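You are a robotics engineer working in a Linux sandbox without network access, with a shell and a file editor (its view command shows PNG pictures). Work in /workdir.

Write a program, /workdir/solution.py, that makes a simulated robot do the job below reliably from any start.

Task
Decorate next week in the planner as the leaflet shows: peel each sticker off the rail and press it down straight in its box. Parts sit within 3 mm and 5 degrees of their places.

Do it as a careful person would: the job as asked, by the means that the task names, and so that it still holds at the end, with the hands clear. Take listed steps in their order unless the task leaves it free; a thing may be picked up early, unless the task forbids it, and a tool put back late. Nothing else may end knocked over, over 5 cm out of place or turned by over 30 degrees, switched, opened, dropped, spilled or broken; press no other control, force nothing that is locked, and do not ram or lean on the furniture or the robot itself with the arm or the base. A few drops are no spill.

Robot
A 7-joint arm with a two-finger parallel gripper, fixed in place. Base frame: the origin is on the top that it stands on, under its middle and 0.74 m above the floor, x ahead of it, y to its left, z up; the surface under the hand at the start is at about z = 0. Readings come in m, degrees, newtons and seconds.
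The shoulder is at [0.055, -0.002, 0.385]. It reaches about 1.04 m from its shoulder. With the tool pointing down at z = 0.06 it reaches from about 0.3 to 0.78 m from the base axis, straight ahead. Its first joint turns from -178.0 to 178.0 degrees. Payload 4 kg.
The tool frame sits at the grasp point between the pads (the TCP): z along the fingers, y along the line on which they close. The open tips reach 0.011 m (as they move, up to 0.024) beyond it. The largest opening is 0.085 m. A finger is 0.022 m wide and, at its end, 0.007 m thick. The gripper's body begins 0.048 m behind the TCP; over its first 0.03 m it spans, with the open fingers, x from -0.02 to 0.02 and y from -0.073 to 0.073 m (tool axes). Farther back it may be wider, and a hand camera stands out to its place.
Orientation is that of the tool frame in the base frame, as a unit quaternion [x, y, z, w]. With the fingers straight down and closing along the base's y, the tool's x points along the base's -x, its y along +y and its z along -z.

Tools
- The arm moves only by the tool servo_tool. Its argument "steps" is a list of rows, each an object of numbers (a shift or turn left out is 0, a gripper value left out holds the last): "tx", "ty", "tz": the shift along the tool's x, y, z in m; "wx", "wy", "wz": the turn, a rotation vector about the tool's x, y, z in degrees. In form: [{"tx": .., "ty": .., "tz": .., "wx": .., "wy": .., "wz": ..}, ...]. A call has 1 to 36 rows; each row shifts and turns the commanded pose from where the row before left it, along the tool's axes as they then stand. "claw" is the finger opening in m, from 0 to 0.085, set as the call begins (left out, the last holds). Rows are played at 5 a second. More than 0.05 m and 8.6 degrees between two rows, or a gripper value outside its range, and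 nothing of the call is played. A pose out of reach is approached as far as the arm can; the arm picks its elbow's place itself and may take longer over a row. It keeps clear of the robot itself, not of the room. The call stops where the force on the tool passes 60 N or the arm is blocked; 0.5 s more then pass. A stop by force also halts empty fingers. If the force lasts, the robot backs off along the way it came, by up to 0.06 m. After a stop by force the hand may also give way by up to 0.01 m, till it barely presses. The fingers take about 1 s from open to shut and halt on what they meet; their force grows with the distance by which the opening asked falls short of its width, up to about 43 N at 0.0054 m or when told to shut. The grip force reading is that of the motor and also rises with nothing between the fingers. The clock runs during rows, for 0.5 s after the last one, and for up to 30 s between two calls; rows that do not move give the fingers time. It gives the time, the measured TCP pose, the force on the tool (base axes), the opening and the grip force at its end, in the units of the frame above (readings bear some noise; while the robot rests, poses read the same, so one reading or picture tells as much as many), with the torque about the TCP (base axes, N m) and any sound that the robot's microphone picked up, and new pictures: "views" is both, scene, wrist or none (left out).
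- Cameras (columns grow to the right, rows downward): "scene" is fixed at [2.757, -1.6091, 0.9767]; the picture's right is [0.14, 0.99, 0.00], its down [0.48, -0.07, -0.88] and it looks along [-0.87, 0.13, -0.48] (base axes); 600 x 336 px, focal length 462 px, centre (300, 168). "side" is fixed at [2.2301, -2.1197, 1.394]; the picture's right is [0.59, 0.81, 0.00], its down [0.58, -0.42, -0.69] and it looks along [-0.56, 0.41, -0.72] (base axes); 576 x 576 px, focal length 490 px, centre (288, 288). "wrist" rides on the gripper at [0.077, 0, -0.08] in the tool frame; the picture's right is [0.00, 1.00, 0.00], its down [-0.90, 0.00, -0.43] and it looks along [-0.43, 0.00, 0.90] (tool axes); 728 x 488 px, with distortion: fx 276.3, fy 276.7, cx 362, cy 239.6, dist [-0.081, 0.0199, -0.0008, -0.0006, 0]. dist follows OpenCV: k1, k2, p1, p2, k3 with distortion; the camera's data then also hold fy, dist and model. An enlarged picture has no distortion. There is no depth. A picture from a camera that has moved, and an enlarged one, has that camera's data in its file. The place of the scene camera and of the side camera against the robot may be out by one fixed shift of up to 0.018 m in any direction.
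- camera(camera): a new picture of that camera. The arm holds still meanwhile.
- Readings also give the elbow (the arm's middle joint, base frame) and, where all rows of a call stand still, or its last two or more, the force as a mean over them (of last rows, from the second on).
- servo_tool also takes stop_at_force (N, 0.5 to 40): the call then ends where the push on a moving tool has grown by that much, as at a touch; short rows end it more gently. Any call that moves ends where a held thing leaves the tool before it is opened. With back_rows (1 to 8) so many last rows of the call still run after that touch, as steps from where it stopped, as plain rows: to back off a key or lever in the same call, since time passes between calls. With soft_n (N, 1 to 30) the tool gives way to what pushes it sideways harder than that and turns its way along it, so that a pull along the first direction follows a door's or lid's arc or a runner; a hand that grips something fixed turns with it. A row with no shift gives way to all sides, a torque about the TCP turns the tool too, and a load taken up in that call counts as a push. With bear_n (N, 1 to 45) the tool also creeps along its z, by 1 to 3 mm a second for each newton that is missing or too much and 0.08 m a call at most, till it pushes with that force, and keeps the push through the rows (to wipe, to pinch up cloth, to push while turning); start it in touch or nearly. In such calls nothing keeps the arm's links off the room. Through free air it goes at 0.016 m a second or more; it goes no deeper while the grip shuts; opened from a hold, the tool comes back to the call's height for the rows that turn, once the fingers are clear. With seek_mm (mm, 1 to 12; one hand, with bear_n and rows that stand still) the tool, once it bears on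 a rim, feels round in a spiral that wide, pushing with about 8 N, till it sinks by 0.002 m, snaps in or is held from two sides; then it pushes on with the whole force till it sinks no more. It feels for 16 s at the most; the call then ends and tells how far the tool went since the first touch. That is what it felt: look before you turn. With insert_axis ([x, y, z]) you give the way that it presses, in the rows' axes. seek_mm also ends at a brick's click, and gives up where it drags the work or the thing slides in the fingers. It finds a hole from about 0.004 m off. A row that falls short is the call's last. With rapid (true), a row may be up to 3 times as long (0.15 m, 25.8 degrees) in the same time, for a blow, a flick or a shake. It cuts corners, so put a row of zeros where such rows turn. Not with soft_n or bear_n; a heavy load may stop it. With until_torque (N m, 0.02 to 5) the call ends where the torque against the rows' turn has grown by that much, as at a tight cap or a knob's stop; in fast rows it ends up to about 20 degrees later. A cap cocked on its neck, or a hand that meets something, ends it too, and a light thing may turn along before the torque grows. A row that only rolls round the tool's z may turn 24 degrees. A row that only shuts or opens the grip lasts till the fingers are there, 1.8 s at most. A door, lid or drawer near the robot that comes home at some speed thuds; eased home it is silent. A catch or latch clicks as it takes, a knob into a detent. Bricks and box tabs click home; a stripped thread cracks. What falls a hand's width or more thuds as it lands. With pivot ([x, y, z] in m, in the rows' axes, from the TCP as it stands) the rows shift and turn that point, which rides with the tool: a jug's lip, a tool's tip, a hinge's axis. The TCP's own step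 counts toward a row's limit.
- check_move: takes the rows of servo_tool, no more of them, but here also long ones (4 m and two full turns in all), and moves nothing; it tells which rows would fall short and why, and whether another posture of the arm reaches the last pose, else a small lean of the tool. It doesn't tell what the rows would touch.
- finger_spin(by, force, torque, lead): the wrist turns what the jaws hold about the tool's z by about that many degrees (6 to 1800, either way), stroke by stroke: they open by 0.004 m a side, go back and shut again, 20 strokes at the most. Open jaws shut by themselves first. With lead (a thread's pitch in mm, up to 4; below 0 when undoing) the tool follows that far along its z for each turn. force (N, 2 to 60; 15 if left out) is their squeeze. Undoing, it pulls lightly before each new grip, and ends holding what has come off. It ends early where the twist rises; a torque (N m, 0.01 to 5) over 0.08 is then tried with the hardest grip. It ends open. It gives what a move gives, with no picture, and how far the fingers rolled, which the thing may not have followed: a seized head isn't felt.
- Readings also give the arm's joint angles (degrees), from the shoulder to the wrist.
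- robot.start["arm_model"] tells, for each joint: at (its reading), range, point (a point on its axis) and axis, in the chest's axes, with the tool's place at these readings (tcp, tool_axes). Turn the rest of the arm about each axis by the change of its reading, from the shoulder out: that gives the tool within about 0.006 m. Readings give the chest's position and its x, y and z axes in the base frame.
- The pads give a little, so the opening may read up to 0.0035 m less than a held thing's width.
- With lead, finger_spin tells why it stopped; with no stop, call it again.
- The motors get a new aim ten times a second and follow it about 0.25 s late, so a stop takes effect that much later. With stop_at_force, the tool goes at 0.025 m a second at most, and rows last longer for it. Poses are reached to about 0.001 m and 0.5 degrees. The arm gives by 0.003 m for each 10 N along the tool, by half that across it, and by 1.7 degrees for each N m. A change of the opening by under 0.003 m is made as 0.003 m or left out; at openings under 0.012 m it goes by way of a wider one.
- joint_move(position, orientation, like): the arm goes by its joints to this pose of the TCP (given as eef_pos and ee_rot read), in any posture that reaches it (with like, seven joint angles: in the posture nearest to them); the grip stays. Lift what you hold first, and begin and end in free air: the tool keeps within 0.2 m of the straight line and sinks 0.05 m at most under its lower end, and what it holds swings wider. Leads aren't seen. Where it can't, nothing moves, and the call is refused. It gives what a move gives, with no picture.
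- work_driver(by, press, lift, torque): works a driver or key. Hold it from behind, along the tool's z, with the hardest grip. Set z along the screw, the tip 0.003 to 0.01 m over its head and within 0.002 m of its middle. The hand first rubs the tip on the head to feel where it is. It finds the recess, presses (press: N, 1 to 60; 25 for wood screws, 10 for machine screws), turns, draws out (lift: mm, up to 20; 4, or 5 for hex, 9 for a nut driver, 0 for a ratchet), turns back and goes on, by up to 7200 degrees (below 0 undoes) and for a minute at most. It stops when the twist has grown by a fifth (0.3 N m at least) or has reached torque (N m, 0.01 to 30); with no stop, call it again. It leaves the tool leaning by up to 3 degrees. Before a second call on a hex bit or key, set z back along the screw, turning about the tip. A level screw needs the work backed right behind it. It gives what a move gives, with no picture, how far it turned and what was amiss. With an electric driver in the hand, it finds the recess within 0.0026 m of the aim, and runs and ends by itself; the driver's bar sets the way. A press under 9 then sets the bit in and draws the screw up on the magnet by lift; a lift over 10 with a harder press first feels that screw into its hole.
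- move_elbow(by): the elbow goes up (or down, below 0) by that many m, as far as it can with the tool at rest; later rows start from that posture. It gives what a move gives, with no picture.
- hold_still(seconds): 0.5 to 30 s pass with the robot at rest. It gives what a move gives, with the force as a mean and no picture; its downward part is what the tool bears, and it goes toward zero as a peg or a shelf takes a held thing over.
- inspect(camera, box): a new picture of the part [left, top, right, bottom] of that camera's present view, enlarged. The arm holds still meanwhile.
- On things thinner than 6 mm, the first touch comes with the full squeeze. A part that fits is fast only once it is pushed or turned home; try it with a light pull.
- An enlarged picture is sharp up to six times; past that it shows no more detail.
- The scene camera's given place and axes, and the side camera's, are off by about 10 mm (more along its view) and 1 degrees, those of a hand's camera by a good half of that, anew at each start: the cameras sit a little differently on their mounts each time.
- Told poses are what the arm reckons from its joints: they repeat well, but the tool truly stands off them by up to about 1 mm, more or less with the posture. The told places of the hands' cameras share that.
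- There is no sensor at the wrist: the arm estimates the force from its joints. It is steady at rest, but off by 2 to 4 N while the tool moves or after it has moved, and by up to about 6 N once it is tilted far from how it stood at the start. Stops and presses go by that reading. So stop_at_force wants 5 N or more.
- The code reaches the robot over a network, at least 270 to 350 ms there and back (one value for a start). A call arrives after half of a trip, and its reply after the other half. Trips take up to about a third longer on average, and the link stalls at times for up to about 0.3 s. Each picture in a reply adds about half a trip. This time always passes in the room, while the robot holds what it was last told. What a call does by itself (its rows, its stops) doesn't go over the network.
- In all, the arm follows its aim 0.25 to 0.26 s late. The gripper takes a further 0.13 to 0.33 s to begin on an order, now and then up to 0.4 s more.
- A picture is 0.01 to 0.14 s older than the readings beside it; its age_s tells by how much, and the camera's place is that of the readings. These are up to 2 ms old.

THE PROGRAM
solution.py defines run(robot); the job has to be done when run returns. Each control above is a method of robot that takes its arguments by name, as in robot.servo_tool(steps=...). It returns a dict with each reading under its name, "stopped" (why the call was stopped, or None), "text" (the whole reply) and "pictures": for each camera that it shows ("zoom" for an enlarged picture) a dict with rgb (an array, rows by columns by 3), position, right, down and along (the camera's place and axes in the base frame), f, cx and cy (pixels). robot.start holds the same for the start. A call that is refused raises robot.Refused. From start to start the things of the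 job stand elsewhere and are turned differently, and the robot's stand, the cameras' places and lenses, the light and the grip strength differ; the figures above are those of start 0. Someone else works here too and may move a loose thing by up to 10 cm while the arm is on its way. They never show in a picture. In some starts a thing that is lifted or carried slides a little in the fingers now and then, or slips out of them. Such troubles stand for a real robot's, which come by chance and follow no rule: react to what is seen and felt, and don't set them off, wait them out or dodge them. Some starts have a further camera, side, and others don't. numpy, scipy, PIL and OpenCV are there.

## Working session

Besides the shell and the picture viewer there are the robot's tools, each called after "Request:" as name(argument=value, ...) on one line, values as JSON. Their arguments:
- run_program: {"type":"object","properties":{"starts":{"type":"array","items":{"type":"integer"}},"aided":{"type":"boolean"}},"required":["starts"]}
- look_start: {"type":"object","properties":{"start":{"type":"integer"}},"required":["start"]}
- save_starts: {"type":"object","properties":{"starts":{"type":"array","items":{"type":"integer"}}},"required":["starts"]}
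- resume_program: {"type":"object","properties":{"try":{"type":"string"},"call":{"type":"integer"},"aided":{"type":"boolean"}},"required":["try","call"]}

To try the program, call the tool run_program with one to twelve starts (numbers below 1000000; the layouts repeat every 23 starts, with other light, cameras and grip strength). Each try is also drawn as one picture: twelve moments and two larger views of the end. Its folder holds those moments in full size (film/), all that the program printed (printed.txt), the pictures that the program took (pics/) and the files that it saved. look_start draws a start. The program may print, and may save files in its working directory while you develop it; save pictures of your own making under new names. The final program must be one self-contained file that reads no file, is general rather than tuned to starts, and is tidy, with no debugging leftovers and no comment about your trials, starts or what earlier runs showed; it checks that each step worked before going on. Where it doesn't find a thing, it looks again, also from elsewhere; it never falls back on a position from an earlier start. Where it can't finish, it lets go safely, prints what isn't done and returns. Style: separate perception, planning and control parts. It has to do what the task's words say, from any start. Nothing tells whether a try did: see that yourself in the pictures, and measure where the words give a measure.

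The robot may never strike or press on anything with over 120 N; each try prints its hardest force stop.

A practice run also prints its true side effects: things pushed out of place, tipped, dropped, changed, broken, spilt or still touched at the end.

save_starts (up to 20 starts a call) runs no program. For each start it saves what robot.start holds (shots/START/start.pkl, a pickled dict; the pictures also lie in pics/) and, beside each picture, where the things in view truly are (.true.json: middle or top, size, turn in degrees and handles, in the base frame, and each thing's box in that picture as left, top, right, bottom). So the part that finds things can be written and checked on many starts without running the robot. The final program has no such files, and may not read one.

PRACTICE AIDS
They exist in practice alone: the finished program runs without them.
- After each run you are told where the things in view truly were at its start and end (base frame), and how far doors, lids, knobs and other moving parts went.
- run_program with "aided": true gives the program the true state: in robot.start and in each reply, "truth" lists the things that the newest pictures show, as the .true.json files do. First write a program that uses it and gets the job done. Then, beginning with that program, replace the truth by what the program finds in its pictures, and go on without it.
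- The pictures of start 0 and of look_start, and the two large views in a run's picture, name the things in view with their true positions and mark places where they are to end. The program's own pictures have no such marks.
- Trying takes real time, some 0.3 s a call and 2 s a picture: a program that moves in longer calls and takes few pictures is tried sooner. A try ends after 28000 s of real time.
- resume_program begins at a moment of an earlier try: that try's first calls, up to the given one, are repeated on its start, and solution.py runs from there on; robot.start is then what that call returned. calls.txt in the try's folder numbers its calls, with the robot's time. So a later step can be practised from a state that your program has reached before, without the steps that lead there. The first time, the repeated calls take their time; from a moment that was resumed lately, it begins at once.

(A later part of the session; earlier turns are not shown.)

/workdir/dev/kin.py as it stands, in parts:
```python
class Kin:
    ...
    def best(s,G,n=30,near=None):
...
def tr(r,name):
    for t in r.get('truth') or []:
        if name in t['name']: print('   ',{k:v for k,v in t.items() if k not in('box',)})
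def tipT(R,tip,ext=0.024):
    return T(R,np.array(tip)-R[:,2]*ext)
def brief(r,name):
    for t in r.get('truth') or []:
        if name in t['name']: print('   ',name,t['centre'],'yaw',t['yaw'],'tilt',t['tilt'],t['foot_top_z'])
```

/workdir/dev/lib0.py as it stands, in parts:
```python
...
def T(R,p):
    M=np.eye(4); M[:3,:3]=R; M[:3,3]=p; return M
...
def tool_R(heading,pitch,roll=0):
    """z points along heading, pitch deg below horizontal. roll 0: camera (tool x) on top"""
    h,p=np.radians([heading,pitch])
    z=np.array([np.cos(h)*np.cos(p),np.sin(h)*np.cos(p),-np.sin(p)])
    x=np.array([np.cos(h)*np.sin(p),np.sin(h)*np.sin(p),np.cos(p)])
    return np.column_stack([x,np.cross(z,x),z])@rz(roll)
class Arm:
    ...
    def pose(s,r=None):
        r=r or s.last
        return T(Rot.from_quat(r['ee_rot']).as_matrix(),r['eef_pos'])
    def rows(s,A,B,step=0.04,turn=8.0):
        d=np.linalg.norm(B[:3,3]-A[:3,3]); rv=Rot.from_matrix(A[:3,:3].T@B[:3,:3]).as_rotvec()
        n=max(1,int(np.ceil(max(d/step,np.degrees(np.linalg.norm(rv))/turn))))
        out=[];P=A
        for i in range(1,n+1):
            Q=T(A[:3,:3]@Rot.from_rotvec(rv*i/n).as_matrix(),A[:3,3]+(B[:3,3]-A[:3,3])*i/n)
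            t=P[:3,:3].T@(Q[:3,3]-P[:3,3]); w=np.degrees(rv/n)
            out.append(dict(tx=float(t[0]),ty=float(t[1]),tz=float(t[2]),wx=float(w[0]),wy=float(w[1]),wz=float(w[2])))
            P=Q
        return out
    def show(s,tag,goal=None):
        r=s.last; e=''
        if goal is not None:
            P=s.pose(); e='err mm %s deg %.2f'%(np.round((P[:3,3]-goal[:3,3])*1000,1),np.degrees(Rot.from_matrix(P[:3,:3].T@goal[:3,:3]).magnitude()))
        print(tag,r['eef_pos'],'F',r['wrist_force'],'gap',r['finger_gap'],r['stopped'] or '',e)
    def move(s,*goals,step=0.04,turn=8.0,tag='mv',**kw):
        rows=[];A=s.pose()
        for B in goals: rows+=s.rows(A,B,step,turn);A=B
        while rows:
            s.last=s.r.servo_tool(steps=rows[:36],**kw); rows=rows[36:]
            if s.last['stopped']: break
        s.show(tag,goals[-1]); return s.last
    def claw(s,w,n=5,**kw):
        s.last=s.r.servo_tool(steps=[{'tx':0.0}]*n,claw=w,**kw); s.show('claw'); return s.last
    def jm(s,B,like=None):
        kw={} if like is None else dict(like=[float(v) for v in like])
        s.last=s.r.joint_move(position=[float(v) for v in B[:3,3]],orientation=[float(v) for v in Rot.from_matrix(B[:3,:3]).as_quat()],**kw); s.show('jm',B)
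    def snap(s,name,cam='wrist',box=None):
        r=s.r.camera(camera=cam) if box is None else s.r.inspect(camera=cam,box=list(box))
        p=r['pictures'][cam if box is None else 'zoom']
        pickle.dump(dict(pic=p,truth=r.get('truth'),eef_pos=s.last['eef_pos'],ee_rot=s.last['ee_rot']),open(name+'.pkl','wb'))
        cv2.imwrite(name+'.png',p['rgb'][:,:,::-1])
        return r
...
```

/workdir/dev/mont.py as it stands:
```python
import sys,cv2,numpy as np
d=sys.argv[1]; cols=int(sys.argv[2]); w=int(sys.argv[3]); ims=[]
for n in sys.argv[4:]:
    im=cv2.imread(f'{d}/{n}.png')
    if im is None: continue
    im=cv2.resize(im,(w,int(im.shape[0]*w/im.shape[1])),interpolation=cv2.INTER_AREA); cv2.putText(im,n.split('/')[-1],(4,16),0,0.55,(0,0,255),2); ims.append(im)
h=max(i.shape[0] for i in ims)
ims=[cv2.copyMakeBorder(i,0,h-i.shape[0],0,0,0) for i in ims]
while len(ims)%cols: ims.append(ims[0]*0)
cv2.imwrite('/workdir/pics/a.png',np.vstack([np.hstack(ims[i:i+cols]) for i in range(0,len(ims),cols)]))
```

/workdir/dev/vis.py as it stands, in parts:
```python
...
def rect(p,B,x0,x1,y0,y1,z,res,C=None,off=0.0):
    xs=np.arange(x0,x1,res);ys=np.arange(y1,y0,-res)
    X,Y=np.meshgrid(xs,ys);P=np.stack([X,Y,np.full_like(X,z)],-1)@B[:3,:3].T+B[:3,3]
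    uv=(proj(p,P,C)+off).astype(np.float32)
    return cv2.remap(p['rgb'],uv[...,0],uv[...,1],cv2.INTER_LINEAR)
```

View /workdir/pics/a.png

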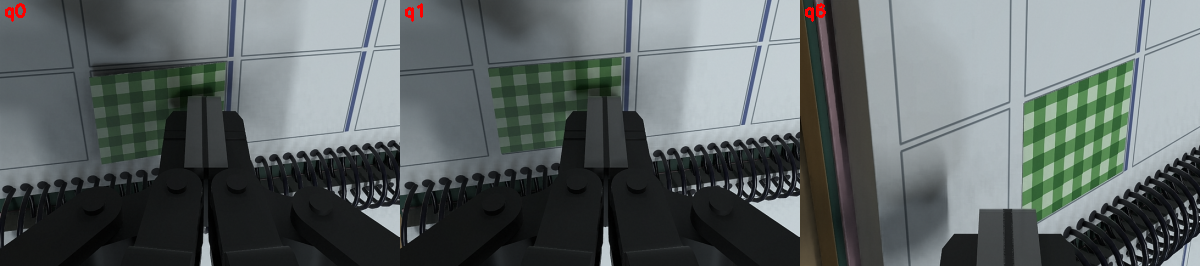

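```bash
cd /workdir/dev && cat >> kin.py <<'E'
def rx(d): return Rot.from_euler('x',d,degrees=True).as_matrix()
def ry(d): return Rot.from_euler('y',d,degrees=True).as_matrix()
def tl(x,y,z): return T(np.eye(3),[x,y,z])
def grip_T(phi,tip,s=None):
    """TCP in the flat sticker frame"""
    s=s or (1 if phi>=0 else -1); f=np.radians(phi)
    z=np.array([np.sin(f),np.cos(f),0]); x=s*np.array([np.cos(f),-np.sin(f),0])
    return tipT(np.column_stack([x,np.cross(z,x),z]),[tip[0],tip[1],0])
def about(p,R): return tl(*p)@T(R,[0,0,0])@tl(*(-np.array(p,float)))
E
cat > e6.py <<'E'
Z=(262,200,462,400);SB=(385,115,505,205)
def one(a,k,name,sx,h,box,phi,ap,al,first=False):
    B=tl(0.52,0.09,0)
    top=0.146 if h>0.04 else 0.1365
    S=B@tl(sx,top-h/2,0.079); e=0.118-(top-h/2)
    f=np.radians(phi)
    tip=(0.011*np.cos(f)*np.sign(phi)*1,e-0.003-0.011*abs(np.sin(f)))
    G=grip_T(phi,tip)
    pick=S@about([0,e,0],rx(-ap))@G
    if first:
        P=tl(0,-0.06,0.1)@pick
        q=k.best(P);print(q);a.jm(P,q)
    else: a.move(tl(0,-0.04,0.05)@pick)
    a.claw(0.026,6)
    a.move(tl(0,-0.04,0.005)@pick)
    a.move(pick,step=0.01)
    brief(a.snap(name+'0',box=Z),name)
    a.claw(0.0,8)
    brief(a.snap(name+'1',box=Z),name)
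    L=h/2-e
    a.move(tl(0,0.001,0.008)@pick,step=0.003)
    brief(a.snap(name+'2',box=Z),name)
    a.move(tl(0,L*(1-np.cos(np.radians(ap))),L*np.sin(np.radians(ap)))@pick,tl(0,0.01,0.04)@pick,step=0.004)
    r=a.snap(name+'3',box=Z);tr(r,name)
    print('   expect',(tl(0,0.01,0.04)@pick@np.linalg.inv(G))[:3,3])
    D=B@tl(box[0],box[1],0.02)
    touch=D@about([0,h/2,0],rx(-al))@G
    a.move(tl(0,-0.05,0.04)@pick,tl(0,0,0.07)@touch,tl(0,0,0.005)@touch)
    brief(a.snap(name+'4',box=Z),name)
    Lf=h/2-(e-0.003)
    def at(b,sh): 
        b=np.radians(b);A=np.radians(al)
        return tl(0,Lf*np.cos(A)-Lf*sh*np.cos(b),Lf*sh*np.sin(b)-Lf*np.sin(A))@touch
    a.move(touch,at(al-10,0.985),step=0.002)
    brief(a.snap(name+'5',box=Z),name)
    a.move(at(al-20,0.97),at(al-30,0.955),step=0.002)
    brief(a.snap(name+'6',box=Z),name); a.snap(name+'s','side',box=SB)
    a.claw(0.013,8)
    brief(a.snap(name+'7',box=Z),name)
    a.move(tl(0,-0.025,0.003)@at(al-30,0.955),step=0.003)
    brief(a.snap(name+'8',box=Z),name)
    a.move(tl(0,-0.025,0.08)@at(al-30,0.955))
    print('   target',D[:3,3])
def run(robot):
    a=Arm(robot); k=Kin(robot.start)
    a.move(T(tool_R(180,90),[0.373,0.3,0.36]))
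    a.move(T(tool_R(180,90),[0.48,0.1,0.33]))
    one(a,k,'red',0.0905,0.048,(0.1635,-0.033),55,35,70,True)
    one(a,k,'orange',0.172,0.032,(0.143,-0.132),55,35,70)
E
cat lib0.py kin.py e6.py > ../solution.py
```

```text
(no output)
```

Request:
run_program(starts=[16], aided=true)

```text
start 16: the program ran to its end; ended at 86 s after 48 calls; force stops 0; side effects: none; picture: runs/009_start16/film.png
truly, at the start (base frame, m): blue dotted sticker middle [0.204, 0.212, 0.079], turned 0.0 degrees; yellow sunflower sticker middle [0.265, 0.212, 0.079], turned 0.0 degrees; purple garland sticker middle [0.346, 0.21, 0.079], turned 0.0 degrees; green gingham sticker middle [0.428, 0.212, 0.079], turned 0.0 degrees; black night-flower sticker middle [0.489, 0.212, 0.079], turned 0.0 degrees; teal checklist sticker middle [0.55, 0.212, 0.079], turned 0.0 degrees; red pinstripe sticker middle [0.611, 0.212, 0.079], turned 0.0 degrees; orange striped sticker middle [0.692, 0.21, 0.079], turned 0.0 degrees; pink paw-print sticker middle [0.773, 0.212, 0.079], turned 0.0 degrees; brown leopard sticker middle [0.834, 0.212, 0.079], turned 0.0 degrees; layout leaflet middle [0.4, 0.465, 0.133], turned -12.0 degrees; sticker board middle [0.52, 0.09, 0.04], turned 0.0 degrees; open weekly planner middle [0.52, 0.048, 0.024], turned 0.0 degrees
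truly, at the end (base frame, m): blue dotted sticker middle [0.204, 0.212, 0.079], turned 0.0 degrees; yellow sunflower sticker middle [0.265, 0.212, 0.079], turned 0.0 degrees; purple garland sticker middle [0.346, 0.211, 0.079], turned 0.0 degrees; green gingham sticker middle [0.427, 0.212, 0.079], turned 0.0 degrees; black night-flower sticker middle [0.488, 0.212, 0.079], turned 0.0 degrees; teal checklist sticker middle [0.549, 0.212, 0.079], turned 0.0 degrees; red pinstripe sticker middle [0.753, -0.052, 0.017], turned 97.0 degrees; orange striped sticker middle [0.753, -0.052, 0.024], turned 89.0 degrees; pink paw-print sticker middle [0.773, 0.212, 0.079], turned 0.0 degrees; brown leopard sticker middle [0.834, 0.212, 0.079], turned 0.0 degrees; open weekly planner middle [0.52, 0.048, 0.024], turned 0.0 degrees; sticker board middle [0.52, 0.09, 0.04], turned 0.0 degrees
 [0.02, 0.061]
mv [0.6704, 0.0508, 0.0601] F [1.8, -1.4, 2.5] gap 0.0005  err mm [ 0.3  0.3 -0.3] deg 0.10
    red [0.683, 0.069, 0.037] yaw 0.0 tilt 44 [0.02, 0.054]
claw [0.6705, 0.051, 0.0604] F [1.9, -1.2, 2.5] gap 0.0127  
    red [0.683, 0.064, 0.036] yaw 1.0 tilt 41 [0.02, 0.052]
mv [0.6704, 0.0254, 0.0639] F [1.7, 0.6, 1.8] gap 0.0127  err mm [ 0.3 -0.1  0.5] deg 0.10
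    red [0.683, 0.037, 0.038] yaw 1.0 tilt 47 [0.02, 0.056]
mv [0.6685, 0.0255, 0.1406] F [3.0, -1.1, 1.7] gap 0.0127  err mm [-1.6 -0.   0.2] deg 0.13
   target [0.6835 0.057  0.02  ]
mv [0.6797, 0.147, 0.1436] F [1.1, -0.8, 2.8] gap 0.0127  err mm [ 1.1  0.1 -0.2] deg 0.50
claw [0.6798, 0.1464, 0.1434] F [1.1, -1.1, 3.1] gap 0.026  
mv [0.6791, 0.148, 0.0983] F [1.8, -2.7, -1.0] gap 0.026  err mm [ 0.5  1.1 -0.5] deg 0.43
mv [0.6781, 0.1865, 0.0936] F [1.0, -1.5, 0.6] gap 0.026  err mm [-0.5 -0.4 -0.2] deg 0.23
    orange [0.692, 0.21, 0.079] yaw 0.0 tilt 0 [0.079, 0.079]
claw [0.6801, 0.1862, 0.0992] F [1.4, -2.4, 7.7] gap 0.002  
    orange [0.694, 0.214, 0.086] yaw 1.0 tilt 20 [0.079, 0.093]
mv [0.6805, 0.1875, 0.1026] F [4.0, -2.3, 7.5] gap 0.0013  err mm [ 1.9 -0.4  0.8] deg 0.19
    orange [0.694, 0.215, 0.088] yaw 1.0 tilt 28 [0.079, 0.096]
mv [0.6753, 0.1985, 0.1277] F [2.5, -0.6, 1.4] gap 0.0005  err mm [-3.3  1.6 -6.1] deg 0.82
    {'name': 'orange striped sticker', 'centre': [0.689, 0.224, 0.109], 'size': [0.078, 0.032, 0.0], 'yaw': 1.0, 'tilt': 36, 'foot_top_z': [0.099, 0.119]}
   expect [0.692  0.22   0.1176]
mv [0.6508, -0.0432, 0.0731] F [1.9, -0.1, 2.6] gap 0.0005 stopped in row 9: the held thing left the tool; the commanded pose is now the measured one err mm [ 1.2 -2.1  6.5] deg 1.01
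    orange [0.665, -0.032, 0.044] yaw 0.0 tilt 70 [0.028, 0.06]
mv [0.6524, -0.0447, 0.071] F [-4.5, -0.8, 19.4] gap 0.0008  err mm [ 2.8 -0.3 11.3] deg 1.75
    orange [0.667, -0.033, 0.043] yaw 0.0 tilt 67 [0.025, 0.061]
mv [0.6516, -0.0534, 0.0616] F [-3.3, -5.3, 28.0] gap 0.0067  err mm [ 2.  -3.9  7. ] deg 0.59
    orange [0.667, -0.039, 0.04] yaw -3.0 tilt 49 [0.023, 0.057]
claw [0.6535, -0.0515, 0.068] F [2.9, -1.0, 1.3] gap 0.0127  
    orange [0.672, -0.029, 0.048] yaw -25.0 tilt 63 [0.026, 0.07]
mv [0.6444, -0.0753, 0.039] F [0.2, -2.3, 10.7] gap 0.016  err mm [ -5.2  -0.8 -18.6] deg 1.03
    orange [0.668, -0.048, 0.034] yaw -35.0 tilt 0 [0.02, 0.047]
mv [0.6485, -0.0713, 0.1282] F [1.0, 0.1, 0.8] gap 0.0127  err mm [-1.1  3.2 -6.4] deg 1.15
   target [ 0.663 -0.042  0.02 ]
```

```bash
cd /workdir/dev; head -24 ../runs/009_start16/printed.txt | cut -c1-170; python3 mont.py ../runs/009_start16 4 360 red0 red1 red3 red5 red6 red7 red8 orange1 orange3 orange5 reds oranges
```

```text
mv [0.3725, 0.3003, 0.3601] F [1.4, -2.2, 1.7] gap 0.0853  err mm [-0.5  0.3  0.1] deg 0.16
mv [0.4801, 0.1003, 0.33] F [-0.3, 1.5, 2.3] gap 0.0853  err mm [0.1 0.3 0. ] deg 0.11
[ -8.5824  59.6155  -5.9289 134.9043  31.5712 -79.9948 -47.6318]
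jm [0.5969, 0.1267, 0.194] F [1.8, -0.4, 2.8] gap 0.0853  err mm [-0.2 -0.2  0.2] deg 0.39
claw [0.597, 0.1268, 0.1941] F [2.2, -0.5, 2.6] gap 0.026  
mv [0.5975, 0.1476, 0.0984] F [1.6, 0.5, 2.0] gap 0.026  err mm [ 0.4  0.7 -0.4] deg 0.21
mv [0.5971, 0.1868, 0.0941] F [3.1, -1.0, 0.7] gap 0.026  err mm [-0.  -0.1  0.3] deg 0.21
    red [0.611, 0.212, 0.079] yaw 0.0 tilt 0 [0.079, 0.079]
claw [0.597, 0.1864, 0.0939] F [2.2, -1.9, 0.8] gap 0.0005  
    red [0.61, 0.214, 0.085] yaw 0.0 tilt 6 [0.079, 0.09]
mv [0.5972, 0.1882, 0.1021] F [3.2, -0.8, 1.8] gap 0.0005  err mm [0.1 0.3 0.3] deg 0.29
    red [0.61, 0.215, 0.089] yaw 0.0 tilt 21 [0.079, 0.098]
mv [0.5967, 0.1964, 0.1337] F [1.6, -1.3, 2.0] gap 0.0005  err mm [-0.4 -0.5 -0.1] deg 0.19
    {'name': 'red pinstripe sticker', 'centre': [0.609, 0.221, 0.116], 'size': [0.038, 0.048, 0.0], 'yaw': 0.0, 'tilt': 36, 'foot_top_z': [0.102, 0.13]}
   expect [0.6105 0.2213 0.1167]
mv [0.6715, 0.0628, 0.0751] F [0.9, -1.0, 1.7] gap 0.0005  err mm [ 1.4  0.2 -0.4] deg 0.13
    red [0.684, 0.073, 0.046] yaw 0.0 tilt 71 [0.023, 0.069]
mv [0.6687, 0.0575, 0.0673] F [3.2, -1.0, 2.4] gap 0.0005  err mm [-1.4 -0.4 -0.5] deg 0.14
    red [0.681, 0.072, 0.041] yaw 0.0 tilt 58 [0.02, 0.061]
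mv [0.6704, 0.0508, 0.0601] F [1.8, -1.4, 2.5] gap 0.0005  err mm [ 0.3  0.3 -0.3] deg 0.10
    red [0.683, 0.069, 0.037] yaw 0.0 tilt 44 [0.02, 0.054]
claw [0.6705, 0.051, 0.0604] F [1.9, -1.2, 2.5] gap 0.0127  
    red [0.683, 0.064, 0.036] yaw 1.0 tilt 41 [0.02, 0.052]
mv [0.6704, 0.0254, 0.0639] F [1.7, 0.6, 1.8] gap 0.0127  err mm [ 0.3 -0.1  0.5] deg 0.10
```

View /workdir/pics/a.png

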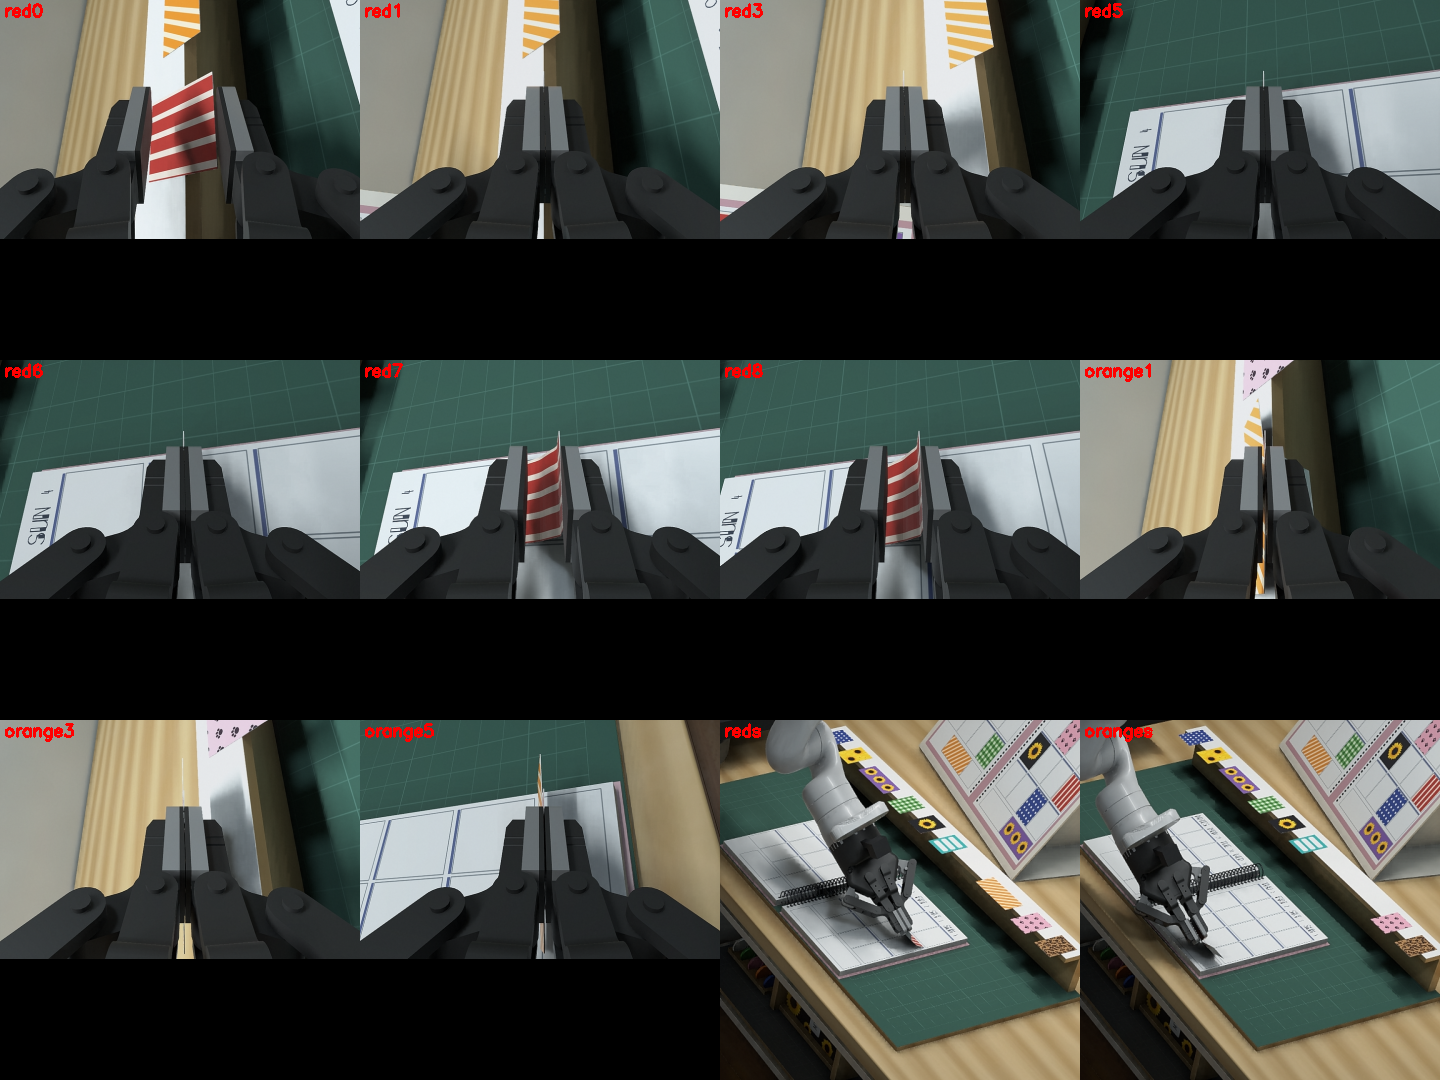

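```bash
cd /workdir/dev && cat > e7.py <<'E'
def run(robot):
    a=Arm(robot)
    R=tool_R(90,75,-90)
    Z=(262,200,462,400)
    c=np.array([0.40,0.05,0.07])
    a.move(tipT(R,c+[0,0.05,0.08]),tipT(R,c))
    brief(a.snap('a0',box=Z),'green')
    a.claw(0.02,10)
    brief(a.snap('a1',box=Z),'green')
    a.move(tipT(R,c+[0,0,0.04]))
    brief(a.snap('a2',box=Z),'green')
    a.last=robot.hold_still(seconds=5)
    brief(a.snap('a3',box=Z),'green')
E
cat lib0.py kin.py e7.py > ../solution.py
```

```text
(no output)
```

Request:
resume_program(try="runs/006_start16", call=25, aided=true)

```text
start 16: the program ran to its end; ended at 55 s after 8 calls; force stops 0; side effects: week green is still touched; picture: runs/010_start16/film.png
truly, at the start (base frame, m): blue dotted sticker middle [0.204, 0.212, 0.079], turned 0.0 degrees; yellow sunflower sticker middle [0.265, 0.212, 0.079], turned 0.0 degrees; purple garland sticker middle [0.346, 0.21, 0.079], turned 0.0 degrees; green gingham sticker middle [0.428, 0.212, 0.079], turned 0.0 degrees; black night-flower sticker middle [0.489, 0.212, 0.079], turned 0.0 degrees; teal checklist sticker middle [0.55, 0.212, 0.079], turned 0.0 degrees; red pinstripe sticker middle [0.611, 0.212, 0.079], turned 0.0 degrees; orange striped sticker middle [0.692, 0.21, 0.079], turned 0.0 degrees; pink paw-print sticker middle [0.773, 0.212, 0.079], turned 0.0 degrees; brown leopard sticker middle [0.834, 0.212, 0.079], turned 0.0 degrees; layout leaflet middle [0.4, 0.465, 0.133], turned -12.0 degrees; sticker board middle [0.52, 0.09, 0.04], turned 0.0 degrees; open weekly planner middle [0.52, 0.048, 0.024], turned 0.0 degrees
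truly, at the end (base frame, m): yellow sunflower sticker middle [0.265, 0.212, 0.079], turned 0.0 degrees; purple garland sticker middle [0.346, 0.21, 0.079], turned 0.0 degrees; green gingham sticker middle [0.399, 0.042, 0.098], turned 0.0 degrees; black night-flower sticker middle [0.489, 0.212, 0.079], turned 0.0 degrees; teal checklist sticker middle [0.55, 0.212, 0.079], turned 0.0 degrees; red pinstripe sticker middle [0.611, 0.212, 0.079], turned 0.0 degrees; orange striped sticker middle [0.692, 0.21, 0.079], turned 0.0 degrees; pink paw-print sticker middle [0.773, 0.212, 0.079], turned 0.0 degrees; brown leopard sticker middle [0.834, 0.212, 0.079], turned 0.0 degrees; open weekly planner middle [0.52, 0.048, 0.024], turned 0.0 degrees; sticker board middle [0.52, 0.09, 0.04], turned 0.0 degrees; layout leaflet middle [0.4, 0.465, 0.133], turned -12.0 degrees
mv [0.3998, 0.0445, 0.0932] F [1.0, -0.9, -0.9] gap 0.0005  err mm [-0.2  0.7  0. ] deg 0.46
    green [0.399, 0.053, 0.061] yaw 0.0 tilt 75 [0.038, 0.084]
claw [0.3996, 0.0446, 0.0931] F [1.1, -0.3, -1.0] gap 0.02  
    green [0.399, 0.044, 0.058] yaw 0.0 tilt 76 [0.035, 0.081]
mv [0.3996, 0.0439, 0.1339] F [-0.1, 0.3, 0.6] gap 0.02  err mm [-0.4  0.1  0.7] deg 0.24
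    green [0.399, 0.042, 0.098] yaw 0.0 tilt 77 [0.075, 0.122]
    green [0.399, 0.042, 0.098] yaw 0.0 tilt 77 [0.075, 0.122]
```

```bash
cd /workdir/dev && cat >> kin.py <<'E'
def elastica(alpha,L,h):
    """horizontal distance from the clamp to the far edge when the clamp is h above a smooth page"""
    A=np.radians(alpha); u=(np.arange(200)+0.5)/200
    def shape(t0):
        th=t0+(A-t0)*u*u; w=2*u/np.sqrt(np.sin(th)-np.sin(t0)); w/=w.sum()
        return (w*np.cos(th)).sum(),(w*np.sin(th)).sum()
    tab=np.array([shape(t) for t in np.linspace(0,A*0.999,40)])
    if h>=L*tab[0,1]: return L*np.interp(h/L,tab[:,1],tab[:,0])
    l=h/tab[0,1]; return L-l+l*tab[0,0]
E
cat > e8.py <<'E'
def run(robot):
    a=Arm(robot); al=75
    R=tool_R(90,al,-90)
    far=np.array([0.436,0.0285,0.02]); L=0.0333
    def tipat(h): return tipT(R,far+[0,-elastica(al,L,h),h])
    h0=L*np.sin(np.radians(al))
    a.move(tl(0,0,0.07)@tipat(h0),tl(0,0,0.005)@tipat(h0))
    Z=(312,220,432,340)
    hs=np.r_[h0,np.arange(0.031,0.0065,-0.001)]
    def go(h1,h2):
        sel=[h for h in hs if min(h1,h2)-1e-6<=h<=max(h1,h2)+1e-6]
        if h2>h1: sel=sel[::-1]
        a.move(*[tipat(h) for h in sel],tag='h%.0f'%(h2*1000))
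    brief(a.snap('b0',box=Z),'green')
    prev=h0
    for i,h in enumerate([0.025,0.019,0.015,0.012,0.009,0.007,0.012,0.019,0.025,0.031]):
        go(prev,h);prev=h
        brief(a.snap('b%d'%(i+1),box=Z),'green')
    a.move(tl(0,0,0.01)@tipat(h0),step=0.002)
    brief(a.snap('b11',box=Z),'green')
E
cat lib0.py kin.py e8.py > ../solution.py
```

```text
(no output)
```

Request:
resume_program(try="runs/006_start16", call=25, aided=true)

```text
start 16: the program ran to its end; ended at 71 s after 24 calls; force stops 0; side effects: week green is still touched; picture: runs/011_start16/film.png
truly, at the start (base frame, m): blue dotted sticker middle [0.204, 0.212, 0.079], turned 0.0 degrees; yellow sunflower sticker middle [0.265, 0.212, 0.079], turned 0.0 degrees; purple garland sticker middle [0.346, 0.21, 0.079], turned 0.0 degrees; green gingham sticker middle [0.428, 0.212, 0.079], turned 0.0 degrees; black night-flower sticker middle [0.489, 0.212, 0.079], turned 0.0 degrees; teal checklist sticker middle [0.55, 0.212, 0.079], turned 0.0 degrees; red pinstripe sticker middle [0.611, 0.212, 0.079], turned 0.0 degrees; orange striped sticker middle [0.692, 0.21, 0.079], turned 0.0 degrees; pink paw-print sticker middle [0.773, 0.212, 0.079], turned 0.0 degrees; brown leopard sticker middle [0.834, 0.212, 0.079], turned 0.0 degrees; layout leaflet middle [0.4, 0.465, 0.133], turned -12.0 degrees; sticker board middle [0.52, 0.09, 0.04], turned 0.0 degrees; open weekly planner middle [0.52, 0.048, 0.024], turned 0.0 degrees
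truly, at the end (base frame, m): yellow sunflower sticker middle [0.265, 0.212, 0.079], turned 0.0 degrees; purple garland sticker middle [0.346, 0.21, 0.079], turned 0.0 degrees; green gingham sticker middle [0.436, 0.022, 0.052], turned 0.0 degrees; black night-flower sticker middle [0.489, 0.212, 0.079], turned 0.0 degrees; teal checklist sticker middle [0.55, 0.212, 0.079], turned 0.0 degrees; red pinstripe sticker middle [0.611, 0.212, 0.079], turned 0.0 degrees; orange striped sticker middle [0.692, 0.21, 0.079], turned 0.0 degrees; pink paw-print sticker middle [0.773, 0.212, 0.079], turned 0.0 degrees; brown leopard sticker middle [0.834, 0.212, 0.079], turned 0.0 degrees; open weekly planner middle [0.52, 0.048, 0.024], turned 0.0 degrees; sticker board middle [0.52, 0.09, 0.04], turned 0.0 degrees; layout leaflet middle [0.4, 0.465, 0.133], turned -12.0 degrees
mv [0.4356, 0.0137, 0.081] F [1.9, -0.6, -0.1] gap 0.0005  err mm [-0.4  0.1  0.7] deg 0.46
    green [0.435, 0.023, 0.048] yaw 0.0 tilt 74 [0.025, 0.071]
h25 [0.436, 0.0014, 0.0678] F [1.6, -0.3, 0.0] gap 0.0005  err mm [ 0.   0.1 -0.4] deg 0.32
    green [0.435, 0.017, 0.039] yaw 0.0 tilt 54 [0.02, 0.058]
h19 [0.4358, -0.0035, 0.0624] F [1.1, 0.4, 1.4] gap 0.0005  err mm [-0.2 -0.4  0.2] deg 0.37
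    green [0.436, 0.014, 0.037] yaw 0.0 tilt 44 [0.02, 0.053]
h15 [0.4368, -0.0047, 0.0578] F [1.9, -0.7, 0.7] gap 0.0005  err mm [ 0.8  0.2 -0.4] deg 0.37
    green [0.436, 0.014, 0.034] yaw 0.0 tilt 36 [0.02, 0.049]
h12 [0.4356, -0.0064, 0.0553] F [2.0, -0.6, 1.6] gap 0.0005  err mm [-0.4 -0.4  0.1] deg 0.26
    green [0.435, 0.013, 0.033] yaw 0.0 tilt 33 [0.02, 0.046]
h9 [0.4363, -0.0067, 0.052] F [2.5, -0.8, 1.7] gap 0.0005  err mm [ 0.3  0.5 -0.2] deg 0.26
    green [0.436, 0.013, 0.031] yaw 0.0 tilt 26 [0.02, 0.043]
h7 [0.4361, -0.008, 0.0499] F [3.4, -0.6, 1.1] gap 0.0005  err mm [ 0.1  0.1 -0.3] deg 0.45
    green [0.435, 0.012, 0.03] yaw 0.0 tilt 17 [0.02, 0.041]
h12 [0.4356, -0.006, 0.0553] F [1.1, -1.7, 0.5] gap 0.0005  err mm [-0.4 -0.   0.1] deg 0.26
    green [0.435, 0.013, 0.033] yaw 0.0 tilt 32 [0.02, 0.046]
h19 [0.436, -0.0031, 0.0627] F [1.6, -1.2, -0.8] gap 0.0005  err mm [0.  0.  0.5] deg 0.26
    green [0.435, 0.015, 0.037] yaw 0.0 tilt 43 [0.02, 0.053]
h25 [0.4363, 0.001, 0.0681] F [1.4, -0.7, -0.2] gap 0.0005  err mm [ 0.3 -0.3 -0.1] deg 0.31
    green [0.436, 0.016, 0.039] yaw 0.0 tilt 53 [0.02, 0.059]
h31 [0.4358, 0.0102, 0.0743] F [2.4, -1.2, -0.3] gap 0.0005  err mm [-0.2 -0.   0.1] deg 0.41
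    green [0.435, 0.021, 0.043] yaw 0.0 tilt 74 [0.02, 0.065]
mv [0.4366, 0.0135, 0.085] F [2.0, -3.4, 0.3] gap 0.0005  err mm [ 0.6 -0.1 -0.3] deg 0.31
    green [0.436, 0.022, 0.052] yaw 0.0 tilt 75 [0.029, 0.076]
```

```bash
cd /workdir/dev; python3 mont.py ../runs/011_start16 4 330 b1 b2 b3 b4 b5 b6 b7 b8 b9 b10 b11
```

```text
(no output)
```

View /workdir/pics/a.png

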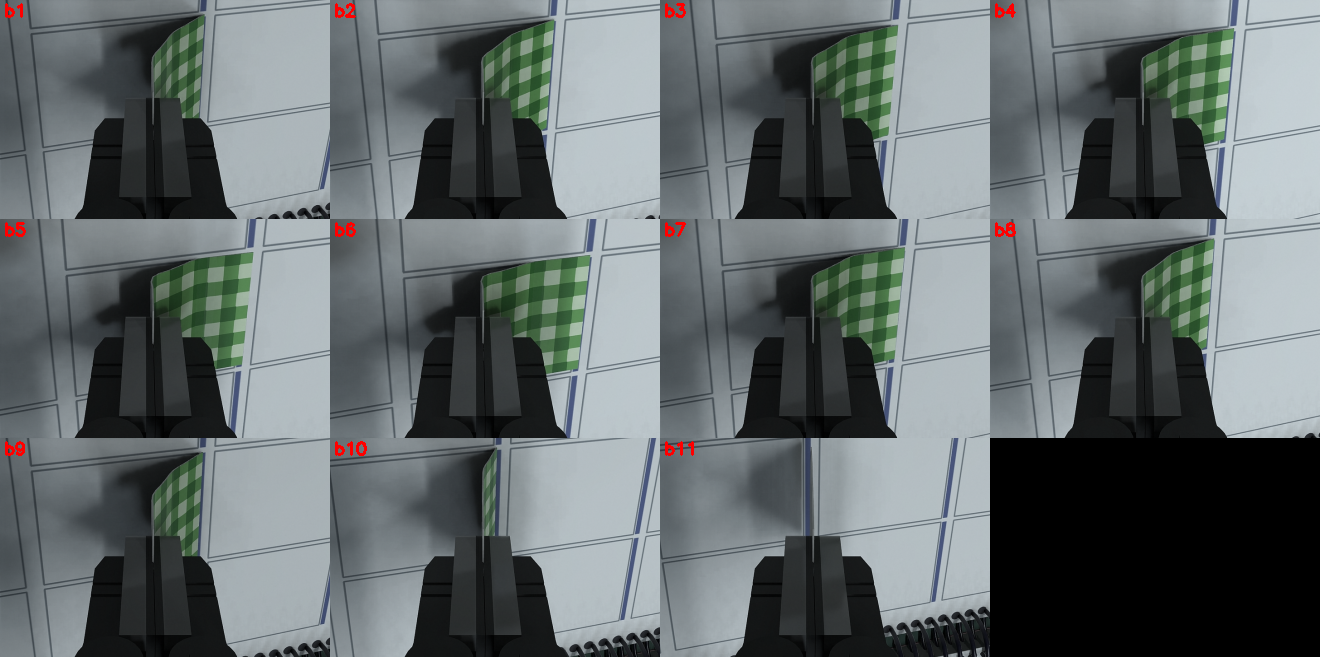

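```bash
cd /workdir/dev; cat > t3.py <<'E'
for f in ('lib0','kin','vis'): exec(open(f+'.py').read())
B=T(np.array([[0,0,1.],[1,0,0],[0,1,0]]),[0.417,0,0])
ims=[]
for n in ('b1','b3','b5','b6'):
    p=pickle.load(open(f'../runs/011_start16/{n}.pkl','rb'))['pic']
    im=rect(p,B,-0.01,0.04,0.012,0.055,0,0.0001).copy()
    im=np.clip(im*1.8,0,255).astype(np.uint8)
    for i in range(0,500,50): cv2.line(im,(i,420),(i,430),(255,0,0)); cv2.line(im,(0,i),(8,i),(255,0,0))
    ims.append(im)
cv2.imwrite('../pics/a.png',np.vstack([np.hstack(ims[:2]),np.hstack(ims[2:])])[:,:,::-1])
E
python3 t3.py
```

```text
(no output)
```

View /workdir/pics/a.png

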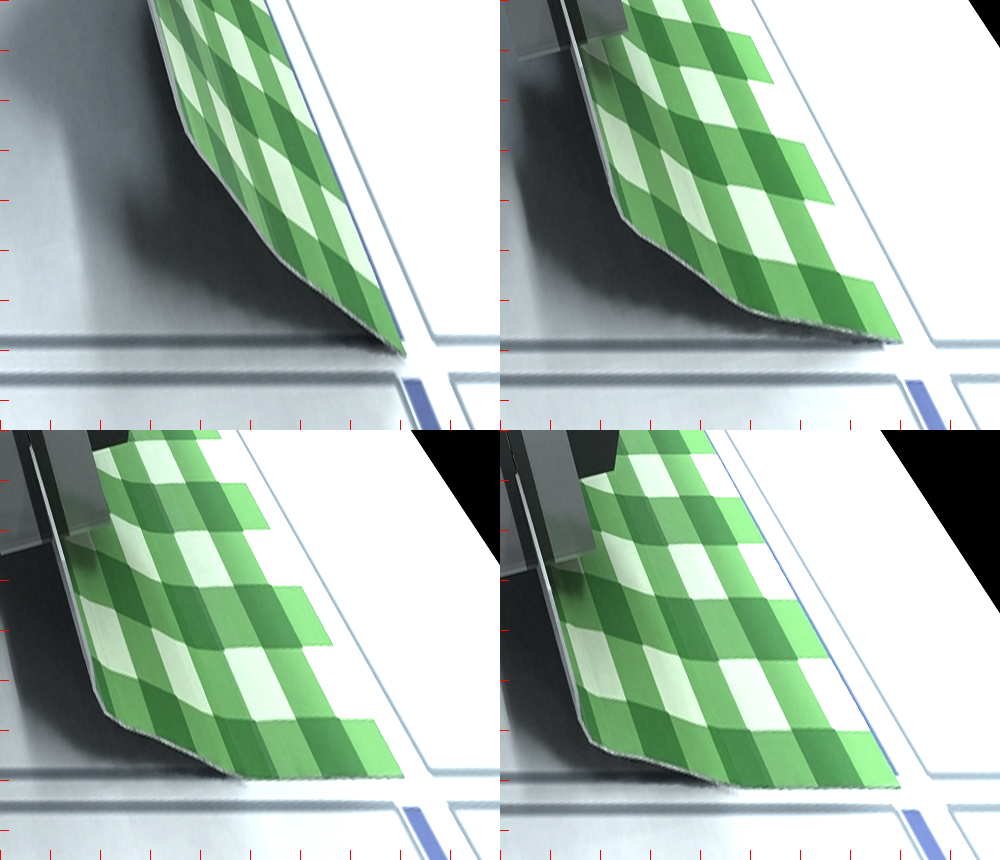

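```bash
cd /workdir/dev
python3 - <<'E'
s=open('lib0.py').read()
s=s.replace("rows=[];A=s.pose()","rows=[];A=s.blend()")
s=s.replace("        s.show(tag,goals[-1]); return s.last","        s.cmd=s.pose() if s.last['stopped'] else goals[-1]\n        if s.verbose or s.last['stopped'] or np.linalg.norm(s.pose()[:3,3]-goals[-1][:3,3])>0.0015: s.show(tag,goals[-1])\n        return s.last")
s=s.replace("    def rows(s,","    verbose=False\n    def blend(s):\n        P=s.pose();C=s.cmd\n        return T(C[:3,:3]@Rot.from_rotvec(0.4*Rot.from_matrix(C[:3,:3].T@P[:3,:3]).as_rotvec()).as_matrix(),C[:3,3]*0.6+P[:3,3]*0.4)\n    def rows(s,")
s=s.replace("s.show('claw'); return","return").replace("s.show('jm',B)","s.cmd=B")
open('lib0.py','w').write(s)
E
cat > exp.py <<'E'
Z=(262,200,462,400)
SX=dict(blue=-0.316,yellow=-0.255,purple=-0.1738,green=-0.0926,black=-0.0316,teal=0.0294,red=0.0904,orange=0.1716,pink=0.2528,brown=0.3138)
l=0.016
def chain(al,n,hend):
    """hinge-1 positions (y,z) relative to the far edge"""
    from scipy.optimize import brentq
    A=np.radians(al);out=[]
    if n==2:
        for t in np.linspace(A,np.arcsin(max(hend,0)/l),9): out.append((-l*np.cos(t),l*np.sin(t)))
        if hend<0: out.append((-l,hend))
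        return out
    for t3 in np.linspace(A*0.999,0,12):
        t2=brentq(lambda t2:(t2-t3)*(np.cos(t2)+np.cos(t3))-(A-t2)*np.cos(t3),t3,A)
        p=(-l*(np.cos(t2)+np.cos(t3)),l*(np.sin(t2)+np.sin(t3)))
        if p[1]>hend: out.append(p)
        else: return out
    for t in np.linspace(t2,np.arcsin(hend/l),3)[1:]: out.append((-l*(1+np.cos(t)),l*np.sin(t)))
    return out
def st(r,name):
    for t in r.get('truth') or []:
        if name in t['name']: return t
def rel(r,name,D):
    t=st(r,name)
    if t is None: return 'unseen'
    return '%s yaw %g tilt %g z %s'%(np.round((np.array(t['centre'])-D[:3,3])*1000,1),t['yaw'],t['tilt'],np.round(np.array(t['foot_top_z'])*1000))
def pick(a,k,B,name,phi,depth,ap=35,first=False,pics=False):
    wide=name in('purple','orange'); h=0.032 if wide else 0.048
    S=B@tl(SX[name],0.1205 if wide else 0.122,0.079); f=np.radians(phi)
    tip=(0.011*np.cos(f)*np.sign(phi),-h/2+depth-0.011*abs(np.sin(f)))
    G=grip_T(phi,tip); hy=-h/2+l
    P=S@about([0,hy,0],rx(-ap))@G
    if first:
        Q=tl(0,-0.06,0.1)@P; a.jm(Q,k.best(Q))
    else: a.move(tl(0,-0.04,0.06)@P)
    a.claw(0.024,4)
    a.move(tl(0,-0.035,0.005)@P,P,step=0.015)
    a.claw(0.0,6)
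    if pics: print('  grip',rel(a.snap(name+'g',box=Z),name,S))
    L=h/2-hy
    a.move(tl(0,0.001,0.008)@P,tl(0,L*(1-np.cos(np.radians(ap))),L*np.sin(np.radians(ap)))@P,tl(0,0.008,0.035)@P,step=0.004)
    if pics: print('  held',rel(a.snap(name+'h',box=Z),name,tl(0,0.008,0.035)@P@np.linalg.inv(G)))
    a.move(tl(0,-0.05,0.06)@P)
    return G,h
def place(a,B,name,G,h,box,al,hend,gap=0.013,back=(0,-0.025,0.003),pics=True):
    D=B@tl(box[0],box[1],0.02); hy=-h/2+l
    def at(p): return D@tl(0,h/2+p[0],p[1])@T(rx(-al),[0,0,0])@tl(0,-hy,0)@G
    path=[at(p) for p in chain(al,round(h/l),hend)]
    a.move(tl(0,0,0.07)@path[0],tl(0,0,0.005)@path[0])
    a.move(*path,step=0.003)
    print('  laid',rel(a.snap(name+'0',box=Z),name,D),a.last['wrist_force'])
    a.claw(gap,6)
    print('  open',rel(a.snap(name+'1',box=Z),name,D),a.last['wrist_force'])
    a.move(tl(*back)@path[-1],step=0.004)
    r=a.snap(name+'2',box=Z)
    print('  back',rel(r,name,D))
    a.move(tl(0,0,0.06)@tl(*back)@path[-1])
    t=st(a.snap(name+'3'),name)
    return t is not None and t['foot_top_z'][0]<0.022
CX=[-0.1635,-0.1235,-0.0835,-0.0435,0.0435,0.0835,0.1235,0.1635];RY=[0.0205,-0.0327,-0.086]
E
cat > e9.py <<'E'
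def run(robot):
    a=Arm(robot); k=Kin(robot.start);B=tl(0.52,0.09,0)
    a.move(T(tool_R(180,90),[0.373,0.3,0.36]))
    a.move(T(tool_R(180,90),[0.48,0.1,0.33]))
    for i,(name,phi,depth,al,hend,box) in enumerate([
        ('red',55,0.014,70,0.004,(CX[7],RY[0])),
        ('teal',30,0.013,60,0.004,(CX[7],RY[1])),
        ('black',15,0.013,80,0.004,(CX[7],RY[2])),
        ('pink',45,0.013,70,0.008,(CX[6],RY[0])),
        ('orange',50,0.010,70,0.0005,(0.143,-0.132))]):
        print(name,phi,depth,al,hend)
        G,h=pick(a,k,B,name,phi,depth,first=i==0,pics=True)
        if not place(a,B,name,G,h,box,al,hend): break
E
cat lib0.py kin.py exp.py e9.py > ../solution.py
```

```text
(no output)
```

Request:
run_program(starts=[16], aided=true)

```text
start 16: the program ran to its end; ended at 75 s after 36 calls; force stops 0; side effects: week teal is still touched; picture: runs/012_start16/film.png
truly, at the start (base frame, m): blue dotted sticker middle [0.204, 0.212, 0.079], turned 0.0 degrees; yellow sunflower sticker middle [0.265, 0.212, 0.079], turned 0.0 degrees; purple garland sticker middle [0.346, 0.21, 0.079], turned 0.0 degrees; green gingham sticker middle [0.428, 0.212, 0.079], turned 0.0 degrees; black night-flower sticker middle [0.489, 0.212, 0.079], turned 0.0 degrees; teal checklist sticker middle [0.55, 0.212, 0.079], turned 0.0 degrees; red pinstripe sticker middle [0.611, 0.212, 0.079], turned 0.0 degrees; orange striped sticker middle [0.692, 0.21, 0.079], turned 0.0 degrees; pink paw-print sticker middle [0.773, 0.212, 0.079], turned 0.0 degrees; brown leopard sticker middle [0.834, 0.212, 0.079], turned 0.0 degrees; layout leaflet middle [0.4, 0.465, 0.133], turned -12.0 degrees; sticker board middle [0.52, 0.09, 0.04], turned 0.0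 degrees; open weekly planner middle [0.52, 0.048, 0.024], turned 0.0 degrees
truly, at the end (base frame, m): blue dotted sticker middle [0.204, 0.212, 0.079], turned 0.0 degrees; yellow sunflower sticker middle [0.265, 0.212, 0.079], turned 0.0 degrees; purple garland sticker middle [0.346, 0.21, 0.079], turned 0.0 degrees; green gingham sticker middle [0.428, 0.212, 0.079], turned 0.0 degrees; black night-flower sticker middle [0.489, 0.212, 0.079], turned 0.0 degrees; teal checklist sticker middle [0.684, 0.025, 0.074], turned 0.0 degrees; red pinstripe sticker middle [0.684, 0.112, 0.02], turned 0.0 degrees; orange striped sticker middle [0.692, 0.21, 0.079], turned 0.0 degrees; pink paw-print sticker middle [0.773, 0.212, 0.079], turned 0.0 degrees; brown leopard sticker middle [0.834, 0.212, 0.079], turned 0.0 degrees; open weekly planner middle [0.52, 0.048, 0.024], turned 0.0 degrees; sticker board middle [0.52, 0.09, 0.04], turned 0.0 degrees
red 55 0.014 70 0.004
  grip [-0.4  1.   5. ] yaw 0 tilt 22 z [78. 91.]
  held [ 0.6  0.4 -0.4] yaw 0 tilt 36 z [ 94. 123.]
  laid [0.5 6.5 9. ] yaw 0 tilt 9 z [20. 38.] [1.9, -0.4, 1.2]
  open [0.5 3.5 8. ] yaw 0 tilt 18 z [20. 36.] [1.4, -0.5, 1.5]
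  back [0.5 1.5 0. ] yaw 0 tilt 0 z [20. 20.]
teal 30 0.013 60 0.004
  grip [0.6 2.  5. ] yaw 0 tilt 21 z [78. 90.]
  held [ 0.6  1.4 -0.4] yaw 0 tilt 36 z [ 95. 123.]
  laid [-0.5  5.7  8. ] yaw 0 tilt 3 z [20. 35.] [2.4, -1.3, 1.5]
  open [0.5 3.7 6. ] yaw 0 tilt 14 z [20. 32.] [3.1, -0.6, 0.4]
  back [  0.5 -21.3   8. ] yaw 0 tilt 18 z [20. 36.]
```

```bash
cd /workdir/dev; python3 mont.py ../runs/012_start16 3 400 red0 red1 red2 teal0 teal1 teal2; cat ../runs/012_start16/calls.txt | tail -18 | tr '\n' ';'
```

```text
19 45.3 s camera;20 47.7 s servo_tool;21 49.8 s servo_tool;22 52.1 s servo_tool;23 54.9 s servo_tool;24 55.3 s inspect;25 58.4 s servo_tool;26 58.8 s inspect;27 60.4 s servo_tool;28 62.4 s servo_tool;29 66.3 s servo_tool;30 66.6 s inspect;31 69.3 s servo_tool;32 69.7 s inspect;33 72.1 s servo_tool;34 72.4 s inspect;35 73.8 s servo_tool;36 74.2 s camera;
```

View /workdir/pics/a.png

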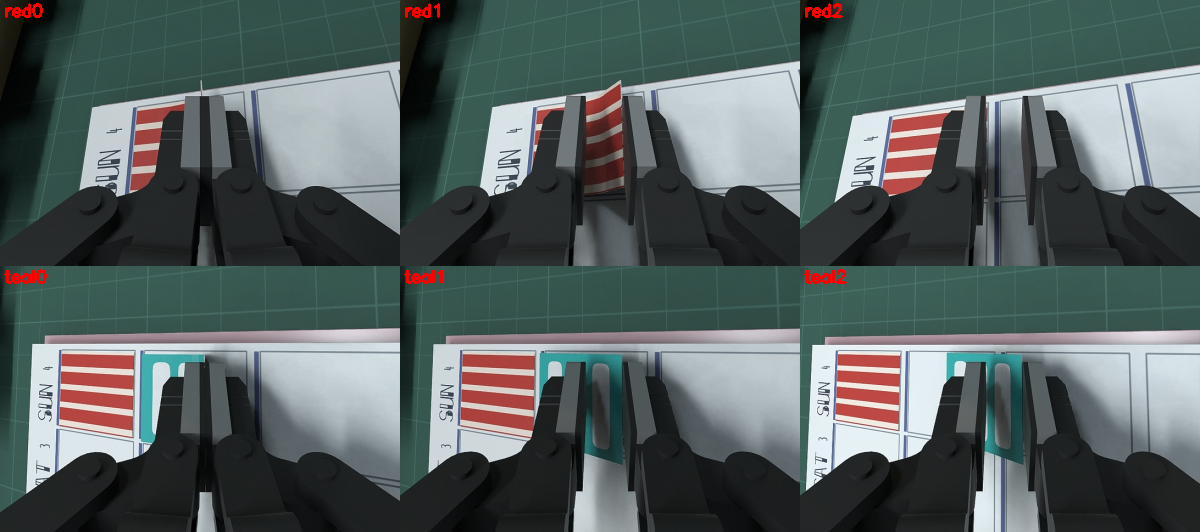

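```bash
cd /workdir/dev && cat > e10.py <<'E'
def run(robot):
    a=Arm(robot); B=tl(0.52,0.09,0);D=B@tl(CX[7],RY[1],0.02)
    P=a.pose(); Z=(322,250,402,340)
    print(rel(a.snap('c0',box=Z),'teal',D))
    a.claw(0.013,6)
    print(rel(a.snap('c1',box=Z),'teal',D))
    for i in range(1,7):
        a.move(tl(0,-0.002*i,0.0003*i)@P)
        print(rel(a.snap('c%d'%(i+1),box=Z),'teal',D),a.last['wrist_force'])
E
cat lib0.py kin.py exp.py e10.py > ../solution.py
```

```text
(no output)
```

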